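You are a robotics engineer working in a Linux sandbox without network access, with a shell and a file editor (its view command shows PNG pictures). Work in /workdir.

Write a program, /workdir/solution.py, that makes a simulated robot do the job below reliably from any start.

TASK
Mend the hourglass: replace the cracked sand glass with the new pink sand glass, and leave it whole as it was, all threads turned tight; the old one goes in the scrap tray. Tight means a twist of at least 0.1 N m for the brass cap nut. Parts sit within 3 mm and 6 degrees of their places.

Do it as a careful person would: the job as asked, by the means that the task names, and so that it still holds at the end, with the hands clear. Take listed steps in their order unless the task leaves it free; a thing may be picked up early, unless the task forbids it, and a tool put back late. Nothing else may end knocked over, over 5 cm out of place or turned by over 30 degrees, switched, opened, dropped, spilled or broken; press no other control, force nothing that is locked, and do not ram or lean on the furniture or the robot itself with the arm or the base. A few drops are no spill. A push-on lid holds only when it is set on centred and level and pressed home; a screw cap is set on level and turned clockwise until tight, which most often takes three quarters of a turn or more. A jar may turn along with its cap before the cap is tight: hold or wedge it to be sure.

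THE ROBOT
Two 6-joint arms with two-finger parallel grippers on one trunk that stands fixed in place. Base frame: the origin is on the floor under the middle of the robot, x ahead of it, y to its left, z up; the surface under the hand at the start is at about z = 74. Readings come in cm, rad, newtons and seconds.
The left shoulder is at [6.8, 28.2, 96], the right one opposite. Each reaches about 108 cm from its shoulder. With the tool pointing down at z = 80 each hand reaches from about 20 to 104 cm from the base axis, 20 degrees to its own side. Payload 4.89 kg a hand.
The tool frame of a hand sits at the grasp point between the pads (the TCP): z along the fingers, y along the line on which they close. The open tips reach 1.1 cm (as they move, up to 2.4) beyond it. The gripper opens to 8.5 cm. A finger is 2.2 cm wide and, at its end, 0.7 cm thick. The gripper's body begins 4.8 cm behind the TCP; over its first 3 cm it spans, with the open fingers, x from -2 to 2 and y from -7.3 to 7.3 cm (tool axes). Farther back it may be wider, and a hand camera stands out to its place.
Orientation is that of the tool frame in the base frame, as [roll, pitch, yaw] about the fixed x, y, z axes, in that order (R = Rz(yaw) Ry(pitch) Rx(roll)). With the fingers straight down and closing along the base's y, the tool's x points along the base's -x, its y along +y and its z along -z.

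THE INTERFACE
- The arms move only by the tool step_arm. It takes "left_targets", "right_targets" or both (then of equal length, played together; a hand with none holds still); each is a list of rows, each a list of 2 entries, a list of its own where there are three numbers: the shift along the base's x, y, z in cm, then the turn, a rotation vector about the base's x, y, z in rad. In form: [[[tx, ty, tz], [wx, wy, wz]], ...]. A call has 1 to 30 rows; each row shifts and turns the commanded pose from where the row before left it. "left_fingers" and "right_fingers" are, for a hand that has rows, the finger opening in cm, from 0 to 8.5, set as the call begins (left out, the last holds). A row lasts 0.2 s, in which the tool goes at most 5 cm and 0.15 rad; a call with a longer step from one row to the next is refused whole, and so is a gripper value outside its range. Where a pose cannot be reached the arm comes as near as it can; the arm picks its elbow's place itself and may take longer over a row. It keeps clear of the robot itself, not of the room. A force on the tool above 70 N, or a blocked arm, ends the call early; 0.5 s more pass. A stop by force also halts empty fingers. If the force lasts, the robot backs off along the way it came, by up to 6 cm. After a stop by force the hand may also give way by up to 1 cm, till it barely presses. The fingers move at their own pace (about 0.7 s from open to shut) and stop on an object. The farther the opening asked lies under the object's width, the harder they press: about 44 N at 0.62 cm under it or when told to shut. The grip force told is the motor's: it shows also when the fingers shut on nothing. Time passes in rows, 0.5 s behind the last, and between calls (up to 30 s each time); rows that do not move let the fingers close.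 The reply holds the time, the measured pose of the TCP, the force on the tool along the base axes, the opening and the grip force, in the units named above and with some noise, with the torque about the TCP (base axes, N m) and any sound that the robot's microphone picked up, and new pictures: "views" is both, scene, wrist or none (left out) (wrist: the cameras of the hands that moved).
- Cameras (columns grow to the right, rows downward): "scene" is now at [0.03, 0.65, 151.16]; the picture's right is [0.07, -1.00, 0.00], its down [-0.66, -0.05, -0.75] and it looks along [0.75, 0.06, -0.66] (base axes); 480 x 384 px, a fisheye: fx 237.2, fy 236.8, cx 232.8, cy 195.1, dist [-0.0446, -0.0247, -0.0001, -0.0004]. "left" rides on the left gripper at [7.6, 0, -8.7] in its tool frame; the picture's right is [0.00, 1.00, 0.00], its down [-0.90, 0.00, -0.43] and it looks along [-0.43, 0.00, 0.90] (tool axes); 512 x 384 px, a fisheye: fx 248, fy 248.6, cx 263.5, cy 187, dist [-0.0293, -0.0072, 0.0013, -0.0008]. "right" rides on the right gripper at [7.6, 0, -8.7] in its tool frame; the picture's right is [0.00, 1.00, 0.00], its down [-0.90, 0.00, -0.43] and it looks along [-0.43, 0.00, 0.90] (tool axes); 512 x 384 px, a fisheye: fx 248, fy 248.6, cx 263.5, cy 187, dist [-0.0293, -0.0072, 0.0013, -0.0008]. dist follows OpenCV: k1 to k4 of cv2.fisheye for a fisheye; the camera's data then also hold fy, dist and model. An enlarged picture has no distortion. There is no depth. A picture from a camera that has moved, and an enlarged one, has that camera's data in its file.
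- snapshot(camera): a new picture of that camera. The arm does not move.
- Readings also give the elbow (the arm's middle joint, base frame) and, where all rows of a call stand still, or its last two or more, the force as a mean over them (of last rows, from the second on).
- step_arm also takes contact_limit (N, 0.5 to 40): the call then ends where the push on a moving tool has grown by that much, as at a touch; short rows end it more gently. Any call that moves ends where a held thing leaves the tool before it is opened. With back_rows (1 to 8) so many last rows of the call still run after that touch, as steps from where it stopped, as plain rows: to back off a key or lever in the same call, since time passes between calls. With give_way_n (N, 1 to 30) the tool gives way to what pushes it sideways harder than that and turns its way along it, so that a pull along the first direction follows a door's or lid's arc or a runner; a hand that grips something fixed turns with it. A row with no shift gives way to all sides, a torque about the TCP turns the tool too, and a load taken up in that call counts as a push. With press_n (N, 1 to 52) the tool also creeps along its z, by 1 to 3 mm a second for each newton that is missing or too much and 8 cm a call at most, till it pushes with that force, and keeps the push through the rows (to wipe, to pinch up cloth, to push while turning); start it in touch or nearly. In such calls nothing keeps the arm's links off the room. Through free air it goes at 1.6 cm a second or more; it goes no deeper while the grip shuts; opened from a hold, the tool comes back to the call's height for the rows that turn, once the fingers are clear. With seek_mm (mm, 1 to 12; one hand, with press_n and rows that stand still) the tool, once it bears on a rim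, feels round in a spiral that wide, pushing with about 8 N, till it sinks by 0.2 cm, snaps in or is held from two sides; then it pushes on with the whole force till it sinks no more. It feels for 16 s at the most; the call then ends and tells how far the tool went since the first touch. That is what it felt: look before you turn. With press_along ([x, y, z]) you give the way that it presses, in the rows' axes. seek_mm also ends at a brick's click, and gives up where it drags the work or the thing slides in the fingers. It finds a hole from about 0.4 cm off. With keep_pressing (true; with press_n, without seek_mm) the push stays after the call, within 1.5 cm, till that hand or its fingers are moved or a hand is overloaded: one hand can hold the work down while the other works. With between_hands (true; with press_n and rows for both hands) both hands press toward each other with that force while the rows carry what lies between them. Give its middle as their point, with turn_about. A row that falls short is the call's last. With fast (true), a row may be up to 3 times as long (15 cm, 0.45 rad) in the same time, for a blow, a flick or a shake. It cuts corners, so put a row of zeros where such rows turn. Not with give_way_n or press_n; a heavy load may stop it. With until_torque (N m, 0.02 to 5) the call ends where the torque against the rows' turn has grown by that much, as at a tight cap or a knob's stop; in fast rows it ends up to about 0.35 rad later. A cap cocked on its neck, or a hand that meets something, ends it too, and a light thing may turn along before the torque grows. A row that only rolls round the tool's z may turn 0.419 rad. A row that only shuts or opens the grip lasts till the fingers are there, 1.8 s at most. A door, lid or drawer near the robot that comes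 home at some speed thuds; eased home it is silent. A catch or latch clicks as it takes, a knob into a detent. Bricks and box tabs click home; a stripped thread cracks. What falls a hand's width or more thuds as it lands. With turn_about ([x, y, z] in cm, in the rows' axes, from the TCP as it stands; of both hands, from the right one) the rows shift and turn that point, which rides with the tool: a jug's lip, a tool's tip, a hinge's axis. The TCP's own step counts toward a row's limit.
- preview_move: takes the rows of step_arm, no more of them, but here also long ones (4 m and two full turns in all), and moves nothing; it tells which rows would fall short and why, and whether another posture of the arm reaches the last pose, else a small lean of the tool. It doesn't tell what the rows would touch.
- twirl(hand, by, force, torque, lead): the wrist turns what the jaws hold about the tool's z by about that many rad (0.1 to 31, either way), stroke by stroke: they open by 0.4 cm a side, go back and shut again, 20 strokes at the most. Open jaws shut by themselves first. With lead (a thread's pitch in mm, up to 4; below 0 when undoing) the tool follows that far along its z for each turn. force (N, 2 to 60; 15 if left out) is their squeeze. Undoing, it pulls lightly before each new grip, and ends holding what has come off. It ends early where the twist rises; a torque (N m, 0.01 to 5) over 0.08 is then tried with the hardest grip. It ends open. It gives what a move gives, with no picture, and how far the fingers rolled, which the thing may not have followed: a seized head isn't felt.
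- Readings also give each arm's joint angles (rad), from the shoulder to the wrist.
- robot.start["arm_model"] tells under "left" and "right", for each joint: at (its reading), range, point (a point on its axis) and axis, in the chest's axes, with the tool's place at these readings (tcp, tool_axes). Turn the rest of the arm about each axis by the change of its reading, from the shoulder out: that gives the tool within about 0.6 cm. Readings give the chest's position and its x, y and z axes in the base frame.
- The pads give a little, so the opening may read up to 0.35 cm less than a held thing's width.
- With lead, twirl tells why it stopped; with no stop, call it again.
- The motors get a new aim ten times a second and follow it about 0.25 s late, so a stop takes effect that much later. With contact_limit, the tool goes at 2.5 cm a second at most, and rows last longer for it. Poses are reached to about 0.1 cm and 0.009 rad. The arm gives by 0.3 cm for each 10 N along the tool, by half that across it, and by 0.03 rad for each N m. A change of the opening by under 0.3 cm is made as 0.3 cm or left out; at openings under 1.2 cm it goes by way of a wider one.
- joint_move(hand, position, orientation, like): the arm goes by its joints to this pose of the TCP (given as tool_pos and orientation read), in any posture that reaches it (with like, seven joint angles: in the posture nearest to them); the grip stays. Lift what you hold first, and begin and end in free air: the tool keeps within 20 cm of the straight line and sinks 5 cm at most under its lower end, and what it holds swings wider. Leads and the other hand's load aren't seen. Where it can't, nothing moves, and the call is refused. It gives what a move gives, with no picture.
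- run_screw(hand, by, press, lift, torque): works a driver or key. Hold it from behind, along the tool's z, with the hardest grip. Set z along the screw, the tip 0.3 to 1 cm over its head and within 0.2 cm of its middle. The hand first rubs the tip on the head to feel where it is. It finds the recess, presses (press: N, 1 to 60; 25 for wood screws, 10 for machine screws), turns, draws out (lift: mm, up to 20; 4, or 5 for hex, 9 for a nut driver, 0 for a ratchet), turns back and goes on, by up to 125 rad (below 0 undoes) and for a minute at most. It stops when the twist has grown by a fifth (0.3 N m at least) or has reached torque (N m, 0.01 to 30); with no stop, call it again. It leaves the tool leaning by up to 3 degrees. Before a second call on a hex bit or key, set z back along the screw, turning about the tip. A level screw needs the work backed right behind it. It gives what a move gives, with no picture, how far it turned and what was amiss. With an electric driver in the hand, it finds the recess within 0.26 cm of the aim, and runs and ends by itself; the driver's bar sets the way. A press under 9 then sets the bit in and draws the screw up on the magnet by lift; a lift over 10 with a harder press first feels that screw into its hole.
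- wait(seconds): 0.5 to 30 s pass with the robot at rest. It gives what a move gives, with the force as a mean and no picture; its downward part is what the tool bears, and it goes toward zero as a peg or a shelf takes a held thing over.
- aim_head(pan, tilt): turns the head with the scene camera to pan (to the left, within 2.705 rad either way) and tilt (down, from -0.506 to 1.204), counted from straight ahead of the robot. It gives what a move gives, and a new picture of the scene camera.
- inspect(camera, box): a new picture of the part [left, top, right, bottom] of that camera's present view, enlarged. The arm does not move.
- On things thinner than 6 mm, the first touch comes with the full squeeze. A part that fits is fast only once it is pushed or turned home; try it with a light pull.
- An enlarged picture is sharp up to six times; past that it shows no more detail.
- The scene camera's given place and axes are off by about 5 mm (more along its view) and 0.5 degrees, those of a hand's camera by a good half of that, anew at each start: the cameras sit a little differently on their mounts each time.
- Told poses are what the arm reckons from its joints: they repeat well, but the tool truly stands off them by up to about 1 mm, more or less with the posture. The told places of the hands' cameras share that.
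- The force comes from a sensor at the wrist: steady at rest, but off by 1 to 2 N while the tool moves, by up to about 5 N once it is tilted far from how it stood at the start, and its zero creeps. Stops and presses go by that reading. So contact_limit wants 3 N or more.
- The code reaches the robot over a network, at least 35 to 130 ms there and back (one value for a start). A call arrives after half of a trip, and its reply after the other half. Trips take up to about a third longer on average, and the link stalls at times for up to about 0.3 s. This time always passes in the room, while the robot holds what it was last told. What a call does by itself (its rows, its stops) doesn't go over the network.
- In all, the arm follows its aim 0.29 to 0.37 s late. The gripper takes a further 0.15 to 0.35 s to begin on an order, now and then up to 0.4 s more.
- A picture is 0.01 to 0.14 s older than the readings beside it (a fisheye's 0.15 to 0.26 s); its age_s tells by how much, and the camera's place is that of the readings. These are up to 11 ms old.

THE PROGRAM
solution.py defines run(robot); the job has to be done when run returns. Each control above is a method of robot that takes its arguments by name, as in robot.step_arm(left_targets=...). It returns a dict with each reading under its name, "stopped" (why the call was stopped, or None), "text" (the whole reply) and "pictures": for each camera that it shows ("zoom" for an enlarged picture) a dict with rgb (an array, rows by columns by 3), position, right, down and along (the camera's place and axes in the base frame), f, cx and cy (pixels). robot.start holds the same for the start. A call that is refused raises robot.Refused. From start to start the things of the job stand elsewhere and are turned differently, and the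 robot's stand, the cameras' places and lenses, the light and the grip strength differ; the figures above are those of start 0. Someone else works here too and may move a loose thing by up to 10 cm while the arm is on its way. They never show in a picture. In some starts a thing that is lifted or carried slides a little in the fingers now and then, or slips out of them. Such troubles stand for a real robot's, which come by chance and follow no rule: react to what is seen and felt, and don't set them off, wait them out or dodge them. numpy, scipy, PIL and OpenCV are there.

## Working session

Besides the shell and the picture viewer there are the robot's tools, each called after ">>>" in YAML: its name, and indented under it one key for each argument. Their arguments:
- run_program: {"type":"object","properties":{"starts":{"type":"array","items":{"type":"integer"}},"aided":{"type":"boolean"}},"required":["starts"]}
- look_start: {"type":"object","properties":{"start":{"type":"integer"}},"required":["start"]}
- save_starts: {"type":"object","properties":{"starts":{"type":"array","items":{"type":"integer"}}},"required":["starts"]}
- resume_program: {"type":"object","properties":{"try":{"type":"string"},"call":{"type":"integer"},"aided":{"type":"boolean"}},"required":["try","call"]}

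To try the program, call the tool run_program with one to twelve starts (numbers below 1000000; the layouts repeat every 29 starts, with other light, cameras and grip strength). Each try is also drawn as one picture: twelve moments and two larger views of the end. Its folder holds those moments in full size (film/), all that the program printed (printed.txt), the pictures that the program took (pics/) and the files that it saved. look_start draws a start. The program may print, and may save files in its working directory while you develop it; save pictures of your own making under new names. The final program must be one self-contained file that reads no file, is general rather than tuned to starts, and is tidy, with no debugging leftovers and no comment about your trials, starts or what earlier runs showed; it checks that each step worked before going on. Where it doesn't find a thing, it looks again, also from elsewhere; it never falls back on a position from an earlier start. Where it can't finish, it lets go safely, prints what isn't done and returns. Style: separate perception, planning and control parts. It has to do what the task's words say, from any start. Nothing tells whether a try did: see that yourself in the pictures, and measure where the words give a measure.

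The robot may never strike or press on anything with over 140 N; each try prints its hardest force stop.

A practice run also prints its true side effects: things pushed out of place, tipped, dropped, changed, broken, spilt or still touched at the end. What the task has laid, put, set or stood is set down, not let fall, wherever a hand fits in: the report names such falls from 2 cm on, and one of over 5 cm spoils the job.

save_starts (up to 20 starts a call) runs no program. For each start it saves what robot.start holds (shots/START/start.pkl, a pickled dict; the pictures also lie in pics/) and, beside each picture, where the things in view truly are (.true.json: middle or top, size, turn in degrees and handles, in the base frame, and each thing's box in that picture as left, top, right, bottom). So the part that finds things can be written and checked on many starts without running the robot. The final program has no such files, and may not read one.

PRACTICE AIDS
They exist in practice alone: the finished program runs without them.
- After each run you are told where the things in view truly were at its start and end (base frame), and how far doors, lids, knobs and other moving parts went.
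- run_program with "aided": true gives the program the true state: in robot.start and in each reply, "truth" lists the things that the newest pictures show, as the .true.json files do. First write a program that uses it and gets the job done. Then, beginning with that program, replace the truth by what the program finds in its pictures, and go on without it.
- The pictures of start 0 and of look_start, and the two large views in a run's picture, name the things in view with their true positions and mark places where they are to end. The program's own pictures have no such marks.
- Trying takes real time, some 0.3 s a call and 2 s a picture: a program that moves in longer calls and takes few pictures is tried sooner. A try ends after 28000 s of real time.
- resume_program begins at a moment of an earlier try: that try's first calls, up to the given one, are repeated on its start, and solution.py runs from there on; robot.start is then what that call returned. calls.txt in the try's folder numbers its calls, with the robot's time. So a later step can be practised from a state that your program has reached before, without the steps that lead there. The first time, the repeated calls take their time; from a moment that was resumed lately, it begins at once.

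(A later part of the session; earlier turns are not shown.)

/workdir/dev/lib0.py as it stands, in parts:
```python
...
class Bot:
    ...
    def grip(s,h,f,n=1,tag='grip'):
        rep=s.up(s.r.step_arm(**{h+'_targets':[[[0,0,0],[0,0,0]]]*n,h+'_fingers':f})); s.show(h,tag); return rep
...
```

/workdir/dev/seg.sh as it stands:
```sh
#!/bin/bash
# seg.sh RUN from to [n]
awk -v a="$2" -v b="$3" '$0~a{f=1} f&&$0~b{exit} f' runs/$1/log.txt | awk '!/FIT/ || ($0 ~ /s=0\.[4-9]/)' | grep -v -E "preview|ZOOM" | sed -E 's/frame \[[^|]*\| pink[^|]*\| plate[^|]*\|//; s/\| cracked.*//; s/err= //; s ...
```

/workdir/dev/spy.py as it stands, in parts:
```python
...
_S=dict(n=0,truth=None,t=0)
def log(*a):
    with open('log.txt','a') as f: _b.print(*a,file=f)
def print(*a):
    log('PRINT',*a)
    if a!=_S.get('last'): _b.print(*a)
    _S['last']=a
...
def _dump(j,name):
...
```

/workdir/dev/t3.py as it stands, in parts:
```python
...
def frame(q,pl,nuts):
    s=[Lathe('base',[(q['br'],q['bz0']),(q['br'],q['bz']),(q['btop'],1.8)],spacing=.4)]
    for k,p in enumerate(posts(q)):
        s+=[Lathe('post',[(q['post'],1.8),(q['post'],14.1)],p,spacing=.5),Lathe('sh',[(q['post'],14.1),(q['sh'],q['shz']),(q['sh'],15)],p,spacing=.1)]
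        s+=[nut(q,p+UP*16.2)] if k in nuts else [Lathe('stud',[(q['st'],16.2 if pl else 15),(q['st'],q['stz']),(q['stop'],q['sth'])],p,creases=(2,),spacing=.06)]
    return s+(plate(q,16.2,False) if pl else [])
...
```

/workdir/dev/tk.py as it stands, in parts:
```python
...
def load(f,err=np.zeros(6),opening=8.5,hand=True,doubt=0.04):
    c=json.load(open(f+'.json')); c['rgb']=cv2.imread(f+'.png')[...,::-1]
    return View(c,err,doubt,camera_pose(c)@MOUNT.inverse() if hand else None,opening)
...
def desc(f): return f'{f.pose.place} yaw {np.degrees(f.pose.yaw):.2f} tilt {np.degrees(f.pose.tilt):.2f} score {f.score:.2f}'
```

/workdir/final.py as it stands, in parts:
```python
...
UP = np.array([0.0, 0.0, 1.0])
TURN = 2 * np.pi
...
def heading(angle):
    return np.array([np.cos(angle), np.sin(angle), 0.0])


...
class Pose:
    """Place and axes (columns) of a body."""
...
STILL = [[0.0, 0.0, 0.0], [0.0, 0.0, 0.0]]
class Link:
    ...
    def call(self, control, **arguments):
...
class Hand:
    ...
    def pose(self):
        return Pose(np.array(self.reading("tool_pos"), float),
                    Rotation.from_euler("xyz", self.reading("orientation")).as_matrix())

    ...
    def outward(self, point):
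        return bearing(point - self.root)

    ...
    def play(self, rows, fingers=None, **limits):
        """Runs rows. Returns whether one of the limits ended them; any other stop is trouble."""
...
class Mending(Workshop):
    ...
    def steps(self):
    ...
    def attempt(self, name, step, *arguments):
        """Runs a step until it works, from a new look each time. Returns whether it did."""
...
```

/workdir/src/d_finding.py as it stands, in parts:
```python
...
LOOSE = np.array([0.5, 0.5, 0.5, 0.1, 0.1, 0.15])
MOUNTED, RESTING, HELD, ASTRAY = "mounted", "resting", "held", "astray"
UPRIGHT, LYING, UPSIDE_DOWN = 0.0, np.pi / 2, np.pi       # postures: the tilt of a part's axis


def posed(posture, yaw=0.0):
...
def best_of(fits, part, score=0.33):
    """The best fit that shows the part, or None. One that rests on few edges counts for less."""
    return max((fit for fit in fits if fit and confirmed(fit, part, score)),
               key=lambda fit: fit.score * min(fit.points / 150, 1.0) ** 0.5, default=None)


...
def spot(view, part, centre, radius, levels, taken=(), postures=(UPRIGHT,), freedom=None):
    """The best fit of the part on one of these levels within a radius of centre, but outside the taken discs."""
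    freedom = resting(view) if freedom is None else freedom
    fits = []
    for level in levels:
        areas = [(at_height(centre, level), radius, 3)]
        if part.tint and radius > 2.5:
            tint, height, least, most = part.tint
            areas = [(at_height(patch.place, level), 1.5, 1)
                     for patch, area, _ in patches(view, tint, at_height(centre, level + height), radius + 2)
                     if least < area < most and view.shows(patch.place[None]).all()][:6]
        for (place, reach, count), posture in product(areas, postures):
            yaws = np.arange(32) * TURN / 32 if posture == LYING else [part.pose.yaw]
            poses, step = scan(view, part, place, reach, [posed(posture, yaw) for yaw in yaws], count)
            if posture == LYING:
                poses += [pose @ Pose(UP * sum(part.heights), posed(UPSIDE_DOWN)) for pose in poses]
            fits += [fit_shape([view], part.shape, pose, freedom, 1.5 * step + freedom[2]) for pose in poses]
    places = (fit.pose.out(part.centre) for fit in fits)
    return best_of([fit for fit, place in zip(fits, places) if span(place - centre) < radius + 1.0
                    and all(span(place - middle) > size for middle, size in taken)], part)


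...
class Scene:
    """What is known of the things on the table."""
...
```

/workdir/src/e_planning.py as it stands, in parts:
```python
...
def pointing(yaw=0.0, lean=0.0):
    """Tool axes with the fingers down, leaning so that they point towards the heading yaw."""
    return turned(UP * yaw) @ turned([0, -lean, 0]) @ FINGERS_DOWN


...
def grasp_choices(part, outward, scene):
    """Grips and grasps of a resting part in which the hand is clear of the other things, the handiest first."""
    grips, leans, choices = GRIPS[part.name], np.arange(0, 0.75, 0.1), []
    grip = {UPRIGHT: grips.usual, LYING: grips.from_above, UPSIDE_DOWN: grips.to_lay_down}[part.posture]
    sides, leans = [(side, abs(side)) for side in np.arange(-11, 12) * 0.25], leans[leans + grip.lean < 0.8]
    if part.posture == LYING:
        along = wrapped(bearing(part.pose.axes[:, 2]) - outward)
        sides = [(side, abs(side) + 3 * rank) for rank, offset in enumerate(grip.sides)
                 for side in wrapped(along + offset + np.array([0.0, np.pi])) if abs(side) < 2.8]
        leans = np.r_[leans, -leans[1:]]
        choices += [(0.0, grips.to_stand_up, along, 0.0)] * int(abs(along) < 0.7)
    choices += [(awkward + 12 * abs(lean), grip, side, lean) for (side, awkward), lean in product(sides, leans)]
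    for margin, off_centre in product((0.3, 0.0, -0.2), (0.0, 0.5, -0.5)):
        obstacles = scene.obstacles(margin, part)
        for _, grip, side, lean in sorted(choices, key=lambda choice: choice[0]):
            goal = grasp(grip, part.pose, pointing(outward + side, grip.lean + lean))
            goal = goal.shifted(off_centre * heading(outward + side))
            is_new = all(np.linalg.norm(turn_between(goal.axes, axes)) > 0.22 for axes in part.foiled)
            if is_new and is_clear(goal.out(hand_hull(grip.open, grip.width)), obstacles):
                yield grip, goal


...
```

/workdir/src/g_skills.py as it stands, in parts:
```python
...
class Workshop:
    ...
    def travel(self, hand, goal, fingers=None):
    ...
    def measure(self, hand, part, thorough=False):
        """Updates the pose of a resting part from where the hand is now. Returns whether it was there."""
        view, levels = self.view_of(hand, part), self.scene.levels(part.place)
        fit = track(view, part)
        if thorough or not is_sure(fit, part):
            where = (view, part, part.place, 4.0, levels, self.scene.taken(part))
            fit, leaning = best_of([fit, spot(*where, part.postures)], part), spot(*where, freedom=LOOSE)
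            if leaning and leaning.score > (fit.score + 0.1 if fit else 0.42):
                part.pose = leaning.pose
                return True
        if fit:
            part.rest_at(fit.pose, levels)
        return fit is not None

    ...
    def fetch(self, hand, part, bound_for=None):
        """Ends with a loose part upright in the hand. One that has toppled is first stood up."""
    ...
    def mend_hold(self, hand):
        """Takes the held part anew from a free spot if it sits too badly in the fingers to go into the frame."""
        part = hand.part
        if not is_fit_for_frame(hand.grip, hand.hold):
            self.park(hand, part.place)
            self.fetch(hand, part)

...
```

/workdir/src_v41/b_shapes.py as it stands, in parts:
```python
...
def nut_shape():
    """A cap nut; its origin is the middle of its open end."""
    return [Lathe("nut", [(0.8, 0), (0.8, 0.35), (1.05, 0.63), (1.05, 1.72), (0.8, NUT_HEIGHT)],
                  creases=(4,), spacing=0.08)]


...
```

View /tmp/a.png

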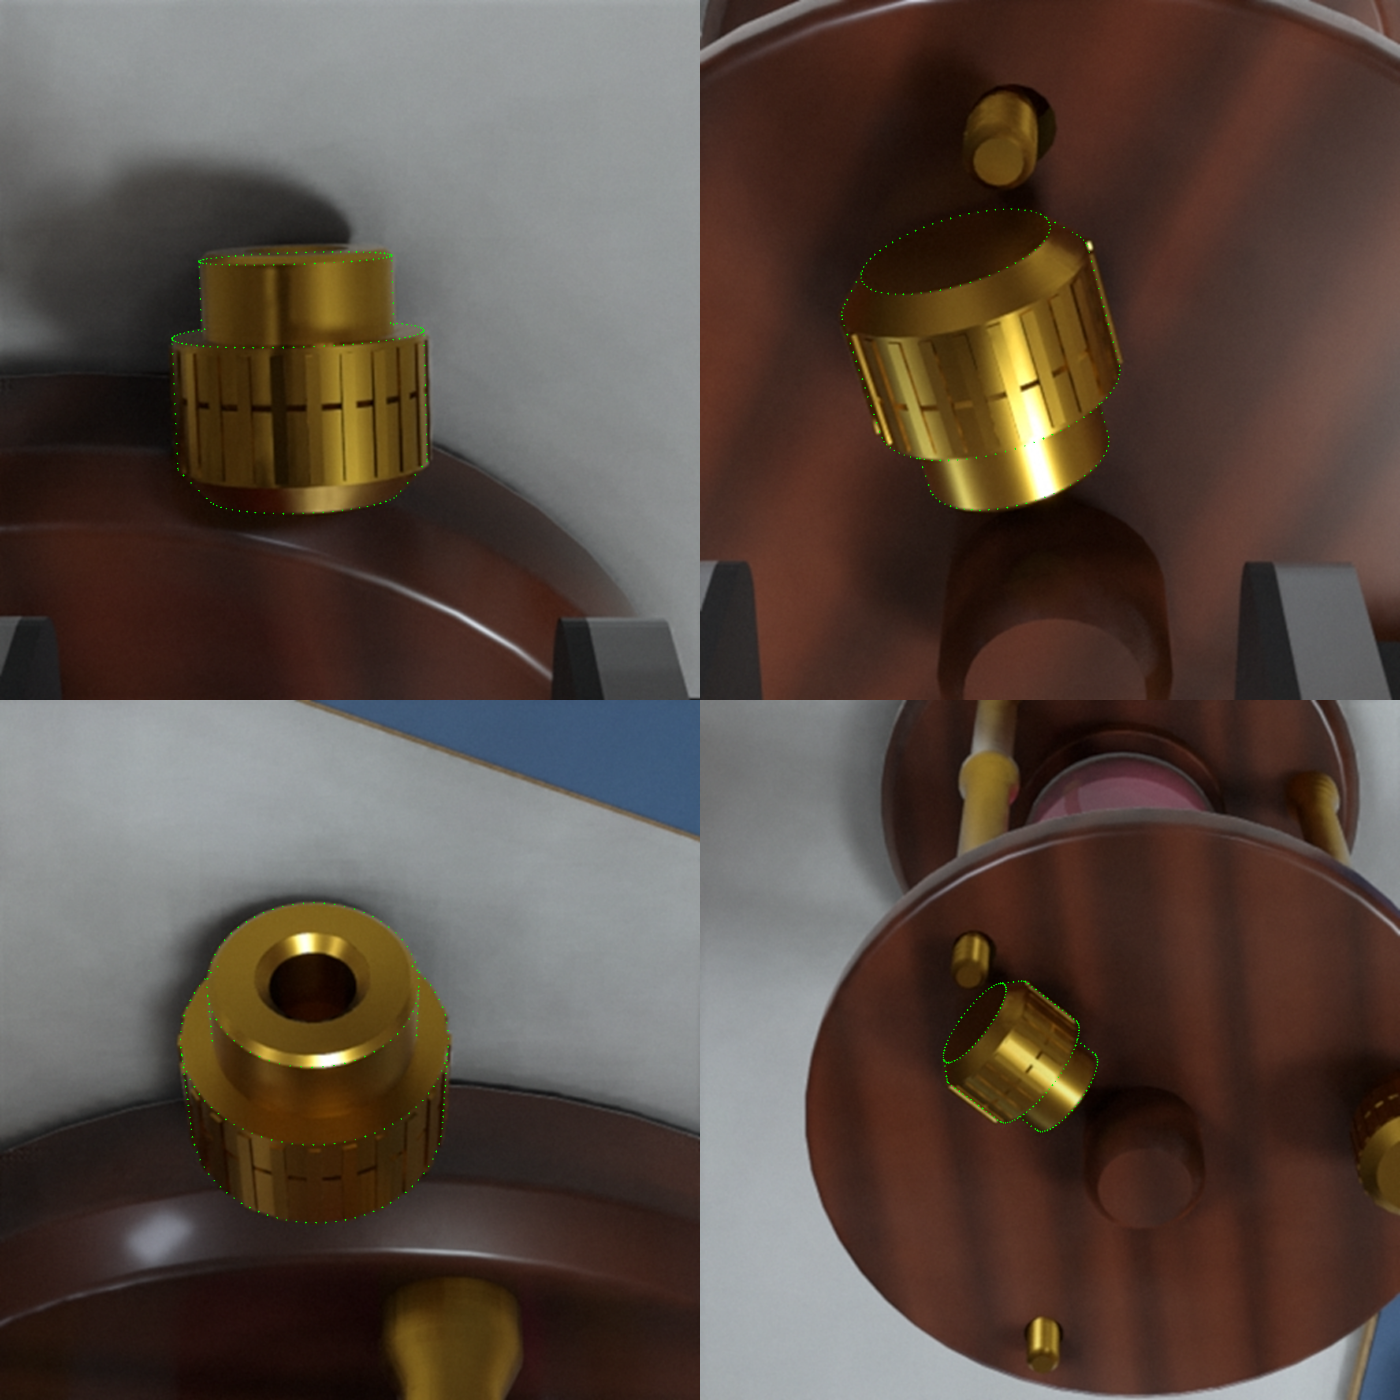

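```bash
cd /workdir && python - <<'E'
def sub(f,a,b,n=1):
    s=open(f).read(); assert s.count(a)==n,(f,a,s.count(a)); open(f,'w').write(s.replace(a,b))
P='src/e_planning.py'; G='src/g_skills.py'; D='src/d_finding.py'; B='src/b_shapes.py'
sub(B,"(0.8, 0.35), (1.05, 0.63)","(0.8, 0.62), (1.05, 0.63)")
sub(D,'''UPRIGHT, LYING, UPSIDE_DOWN = 0.0, np.pi / 2, np.pi       # postures: the tilt of a part's axis
''','''UPRIGHT, LYING, UPSIDE_DOWN = 0.0, np.pi / 2, np.pi       # postures: the tilt of a part's axis
PROPPED = (0.5, 1.0, 2.1, 2.6)                            # against something else
''')
sub(D,"yaws = np.arange(32) * TURN / 32 if posture == LYING else [part.pose.yaw]",
      "yaws = [part.pose.yaw] if posture in (UPRIGHT, UPSIDE_DOWN) else np.arange(32) * TURN / 32")
sub(G,'''            fit, leaning = best_of([fit, spot(*where, part.postures)], part), spot(*where, freedom=LOOSE)
''','''            fit = best_of([fit, spot(*where, part.postures)], part)
            leaning = spot(*where, (UPRIGHT,) if fit or part is self.scene.frame else (UPRIGHT, *PROPPED), LOOSE)
''')
sub(P,"* int(abs(along) < 0.7)","* int(abs(along) < 0.7 and abs(part.pose.tilt - LYING) < 0.2)")
E
cat > dev/n2.py <<'E'
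exec(open('/workdir/dev/tk.py').read())
import pickle
e=pickle.load(open('runs/041_start107/state_11.pkl','rb'))['hands']['left'][0]
sc=Scene(74.04); n=sc.nuts[0]; v=load('runs/045_start107/pics/2246_zoom',e,3.2); t=time.time()
print(spot(v,n,np.array([63.3,14.1,75.1]),4.0,[74.04],(),n.postures)); f=spot(v,n,np.array([63.3,14.1,75.1]),4.0,[74.04],(),(UPRIGHT,*PROPPED),LOOSE); print(f and desc(f),time.time()-t)
E
python dev/n2.py
cat dev/sc_common.py - > dev/sc6.py <<'E'
def scenario(j,steps):
    s=j.scene; h=j.left; n=s.nuts[2]
    j.link.call('inspect',camera=h.name,box=[200,150,330,280])
    for st in steps[:2]:
        if not j.attempt(*st): print('FAILED',st[0]); return
    _S['resumed']=False; _dump(j,steps[2][0]); _S['resumed']=True
    def rec(label):
        t=_S['t']; j.attempt(label,j.look_at_nut,n); T=[(x['centre'],x.get('tilt')) for x in _S['truth'] if 'nut' in x['name']][-1]
        ok=j.attempt(label,lambda:(j.fetch(h,n),j.mend_hold(h))); print(label,T,ok,round(_S['t']-t)); return ok
    j.attempt('first',j.fetch,h,n)
    rng=np.random.default_rng(SEED)
    for k in range(8):
        f=s.frame.pose.place; a=rng.uniform(0,TURN); out=h.outward(f)
        try:
            if k%2:
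                a=out+np.pi+rng.uniform(-2.4,2.4)
                j.travel(h,Pose(f+9.4*heading(a)+UP*rng.uniform(6,10),pointing(a+np.pi,0.6)))
            else: j.travel(h,Pose(f+2.8*heading(a)+UP*21.0+1.3*heading(out),pointing(out,-0.9)))
            h.play([STILL]*4,h.grip.open+0.6)
        except Trouble as t: log('DROPPED',t)
        j.link.call('wait',seconds=2)
        if not rec(f'drop {k}'): return
    for st in steps[2:]:
        if not j.attempt(*st): print('FAILED',st[0]); return
    print('done')
SEED=2
E
python dev/res.py 025_start12 11 dev/sc6.py; grep STATE runs/025_start12/log.txt | sed -n 10,13p
```

```text
None
[63.234 14.925 74.695] yaw -79.56 tilt 55.33 score 0.40 10.597714900970459
1844 final.py
screw nut 1 tight call 470
STATE 10 put the end plate on call 436
STATE 11 screw nut 1 tight call 470
STATE 12 screw nut 2 tight call 582
STATE 13 screw nut 3 tight call 698
```

```bash
cd /workdir && sed -i 's/(fit.score + 0.1 if fit else 0.42)/(fit.score + 0.1 if fit else 0.38)/' src/g_skills.py && grep -n "else 0.38" src/g_skills.py && python dev/res.py 025_start12 11 dev/sc6.py
```

```text
89:            if leaning and leaning.score > (fit.score + 0.1 if fit else 0.38):
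1844 final.py
screw nut 1 tight call 470
```

>>> resume_program:
  try: "025_start12"
  call: 470
  aided: true

```text
start 12: the program ran to its end; ended at 1184 s after 289 calls; force stops 0; side effects: hourglass nut3 is still touched; picture: runs/046_start12/film.png
truly, at the start (base frame, cm): hourglass frame middle [82.5, -1.7, 83.2], turned -88.0 degrees; pink sand glass middle [87.9, 11.6, 81.2], turned -88.0 degrees; hourglass end plate middle [82.5, -1.7, 90.7], turned -88.0 degrees; brass cap nut middle [87.2, -1.5, 91.9], turned -88.0 degrees; brass cap nut middle [80.0, 2.3, 91.9], turned -88.0 degrees; brass cap nut middle [80.3, -5.8, 91.9], turned -88.0 degrees; cracked sand glass middle [82.5, -1.7, 83.0], turned -88.0 degrees; scrap tray top [86.3, -21.5, 75.1], turned -88.0 degrees
truly, at the end (base frame, cm): hourglass frame middle [62.7, 0.3, 82.5], turned -65.0 degrees; pink sand glass middle [62.7, 0.2, 82.3], turned -102.0 degrees; hourglass end plate middle [62.7, 0.2, 90.0], turned -66.0 degrees; brass cap nut middle [67.0, 2.2, 91.2], turned 165.0 degrees; brass cap nut middle [58.9, 3.0, 91.2], turned 164.0 degrees; brass cap nut middle [63.2, 2.5, 92.1], turned -143.0 degrees; cracked sand glass middle [84.7, -22.4, 81.6], turned -135.0 degrees; scrap tray top [86.3, -21.5, 75.1], turned -88.0 degrees; blue work board middle [85.5, -1.5, 74.3], turned -88.0 degrees; scrap tray middle [86.3, -21.5, 76.2], turned -88.0 degrees
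Trouble in 'drop 0': the fingers came down on the cap nut.
Trouble in 'drop 0': the cap nut cannot be made out in the fingers.
drop 0 ([63.0, 2.5, 91.2], 90) False 44
```

```bash
cd /workdir; dev/seg.sh 046_start12 "== STEP drop 0" "END" 60; grep -A3 "^\[28[0-9]\].*ZOOM" runs/046_start12/log.txt | grep -v "   T" | cut -c1-150 | head -12; grep TWIST runs/046_start12/log.txt | tr '\n' ' '; cat > dev/lastpics.py <<'E'
import glob,sys,cv2,numpy as np
run=sys.argv[1]; ks=[int(x) for x in sys.argv[2:]]
fs=sorted(glob.glob(f'/workdir/runs/{run}/pics/*_zoom.png'),key=lambda f:int(f.split('/')[-1].split('_')[0]))
L=[l for l in open(f'/workdir/runs/{run}/log.txt') if ' ZOOM ' in l]
idx={int(l[1:l.index(']')]):f for l,f in zip(L,fs[len(fs)-len(L):])}
if ks[0]<0: ks=sorted(idx)[ks[0]:]
ims=[]
for k in ks:
    if k in idx:
        im=cv2.resize(cv2.imread(idx[k]),(400,400)); cv2.putText(im,str(k),(5,20),0,0.7,(0,255,0),2); ims.append(im); print(k,idx[k].split('/')[-1],end='; ')
while len(ims)%4: ims.append(ims[0]*0)
cv2.imwrite('/tmp/a.png',np.vstack([np.hstack(ims[i:i+4]) for i in range(0,len(ims),4)]))
E
python dev/lastpics.py 046_start12 -12
```

```text
== STEP drop 0 1137.7
[250] travel.cross.go l t=1141.1 p=[63.37, 4.21, 96.7] tilt=[-581.  416.] q6=-0.113 F=[-2.7, -0.4, -2.4] w=3.75 g=0.1  EXTRA ['left hand out of reach, approached as 
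[252] travel.cross.go l t=1143.4 p=[62.13, -4.4, 99.03] tilt=[-1.  4.] q6=0.499 F=[-0.3, 0.6, -0.3] w=3.15 g=0.2  
[253] find.travel.go l t=1144.8 p=[62.2, -4.43, 96.94] tilt=[-2.  4.] q6=0.508 F=[-0.9, 0.2, 0.0] w=3.15 g=0.0  
   T  nut [67.0, 2.2, 91.2] 165.0 0 | nut [58.9, 3.0, 91.2] 164.0 0 | nut [63.0, 2.5, 91.2] -126.0 90 
   FIT base [62.56  0.16 74.04] yaw 23.3 tilt 0.0 d=[-0.06 -0.09  0.01] s=0.51 w=3.15 base:0.40 knob:0.45 nut1:0.57 plate:0.68 post1:0.41 post2:0.19 stud2:0.30
   NUTHEIGHT None
== STEP drop 0 1144.8
[258] travel.cross.go l t=1147.2 p=[62.24, -4.43, 99.03] tilt=[-0.  4.] q6=0.508 F=[-1.1, -0.2, -0.9] w=3.15 g=0.0  
[259] travel.cross.go l t=1148.8 p=[55.03, 9.73, 109.97] tilt=[-3. -8.] q6=-0.232 F=[-0.4, -0.2, -0.4] w=8.53 g=0.1  
   FIT nut [62.88  2.49 90.23] yaw -154.8 tilt 0.0 d=[-0.14 -0.    0.  ] s=0.48 w=8.53
   FIT nut [62.31  3.37 91.28] yaw 124.4 tilt 90.0 d=[-0.04  0.08 -0.  ] s=0.47 w=8.53
   FIT nut [62.91  2.46 92.23] yaw 25.2 tilt 180.0 d=[-0.12 -0.04  0.  ] s=0.51 w=8.53
   FIT nut [62.02  3.12 91.28] yaw 145.0 tilt 90.0 d=[-0.    0.02 -0.  ] s=0.44 w=8.53
[264] travel.cross.go l t=1154.7 p=[63.26, 2.77, 99.01] tilt=[-3.  7.] q6=1.101 F=[-0.3, 0.4, -0.2] w=3.2 g=0.1  
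[265] find.travel.go l t=1156.0 p=[63.43, 2.79, 97.38] tilt=[ 1. -5.] q6=1.105 F=[-0.7, 0.2, -0.3] w=3.2 g=0.0  
   FIT nut [62.05  3.09 91.28] yaw 143.0 tilt 90.0 d=[ 0.03 -0.04  0.  ] s=0.46 w=3.2
   FIT nut [62.05  3.08 91.28] yaw 143.0 tilt 90.0 d=[0.02 0.05 0.  ] s=0.47 w=3.2
[269] pick_up.take.go l t=1162.0 p=[63.33, 2.71, 97.38] tilt=[4. 3.] q6=1.072 F=[-1.1, -0.2, -0.1] w=3.6 g=0.0  
[270] pick_up.take.go l t=1164.6 p=[63.39, 2.71, 93.75] tilt=[-5. -2.] q6=1.07 F=[0.4, 0.8, -0.2] w=3.6 g=0.7 STOP row 10 (left hand): the force on the tool changed 
TB take < pick_up < fetch < <lambda> < st
PRINT Trouble in 'drop 0': the fingers came down on the cap nut.
[271] rec.free_fingers.set_fingers l t=1165.4 p=[63.38, 2.7, 93.77] tilt=[-6. -3.] q6=1.068 F=[-0.7, 0.3, 0.3] w=3.6 g=0.2  
== STEP drop 0 1165.4
[273] travel.cross.go l t=1166.4 p=[63.36, 2.69, 95.76] tilt=[-5. -5.] q6=1.068 F=[-0.9, -0.1, -0.3] w=3.6 g=0.0  
[274] travel.cross.go l t=1168.8 p=[63.35, 2.69, 95.74] tilt=[-3.  1.] q6=-0.005 F=[-0.9, 0.0, 0.1] w=3.6 g=0.0  
[275] travel.cross.go l t=1172.5 p=[63.39, 2.71, 97.42] tilt=[ 1. -4.] q6=-2.068 F=[-0.9, -0.2, -0.7] w=3.2 g=0.1  
   FIT nut [62.13  3.13 91.27] yaw 143.5 tilt 90.0 d=[ 0.08  0.05 -0.01] s=0.46 w=3.2
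[279] pick_up.take.go l t=1175.2 p=[63.4, 2.8, 97.34] tilt=[ 1. -4.] q6=-2.068 F=[-0.7, 0.0, -0.5] w=3.6 g=0.0  
[280] pick_up.take.go l t=1177.7 p=[63.48, 2.62, 92.87] tilt=[3. 4.] q6=-2.063 F=[-0.7, -0.3, 0.1] w=3.6 g=0.0  
[281] take.settle.go l t=1178.5 p=[63.51, 2.72, 92.86] tilt=[3. 4.] q6=-2.065 F=[-0.9, -0.2, 0.1] w=3.6 g=0.0  
[282] take.close_on.set_fingers l t=1180.4 p=[63.51, 2.72, 92.87] tilt=[3. 4.] q6=-2.065 F=[-0.5, 0.3, -0.4] w=2.05 g=16.7  
[283] pick_up.rise.go l t=1181.7 p=[63.46, 2.74, 93.76] tilt=[3. 4.] q6=-2.065 F=[-0.8, 0.0, -1.0] w=2.05 g=16.5  
   T  nut [67.0, 2.2, 91.2] 165.0 0 | nut [58.9, 3.0, 91.2] 164.0 0 | nut [63.2, 2.5, 92.1] -143.0 90 
TB check_hold < ch < fetch < <lambda> < st
PRINT Trouble in 'drop 0': the cap nut cannot be made out in the fingers.
== STEP drop 0 1181.7
TB check_hold < ch < fetch < <lambda> < st
PRINT Trouble in 'drop 0': the cap nut cannot be made out in the fingers.
== STEP drop 0 1181.7
TB check_hold < ch < fetch < <lambda> < st
PRINT Trouble in 'drop 0': the cap nut cannot be made out in the fingers.
== STEP drop 0 1181.7
TB check_hold < ch < fetch < <lambda> < st
PRINT Trouble in 'drop 0': the cap nut cannot be made out in the fingers.
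== STEP drop 0 1181.7
TB check_hold < ch < fetch < <lambda> < st
PRINT Trouble in 'drop 0': the cap nut cannot be made out in the fingers.
PRINT drop 0 ([63.0, 2.5, 91.2], 90) False 44
[285] view_round.look.enlarge ZOOM {'camera': 'left', 'box': [208, 193, 307, 293]}
   FIT nut [62.11  3.17 92.1 ] yaw 143.8 tilt 90.9 d=[ 0.04  0.02 -0.07] s=0.11 err= w=2.05 nut:0.11
   FIT nut [62.24  3.09 92.02] yaw 141.1 tilt 90.9 d=[ 0.16 -0.06 -0.15] s=0.18 err= w=2.05 nut:0.18
--
[286] view_round.look.enlarge ZOOM {'camera': 'left', 'box': [208, 193, 307, 293]}
   FIT nut [62.12  3.18 92.1 ] yaw 143.7 tilt 90.6 d=[ 0.03  0.03 -0.07] s=0.10 err= w=2.05 nut:0.10
   FIT nut [62.24  3.06 92.05] yaw 141.6 tilt 90.9 d=[ 0.16 -0.08 -0.12] s=0.17 err= w=2.05 nut:0.17
--
[287] view_round.look.enlarge ZOOM {'camera': 'left', 'box': [208, 193, 307, 293]}
   FIT nut [62.1   3.22 92.09] yaw 143.6 tilt 90.2 d=[ 0.01  0.07 -0.08] s=0.09 err= w=2.05 nut:0.09
   FIT nut [62.25  3.07 92.04] yaw 141.1 tilt 91.1 d=[ 0.16 -0.07 -0.13] s=0.18 err= w=2.05 nut:0.18
--
   TWIST 0.08 0.08    TWIST 0.22 0.22    TWIST 0.08 0.08    TWIST 0.22 0.22 243 766_zoom.png; 255 778_zoom.png; 256 779_zoom.png; 261 784_zoom.png; 262 785_zoom.png; 267 790_zoom.png; 277 801_zoom.png; 285 809_zoom.png; 286 810_zoom.png; 287 811_zoom.png; 288 812_zoom.png; 289 813_zoom.png; 
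```

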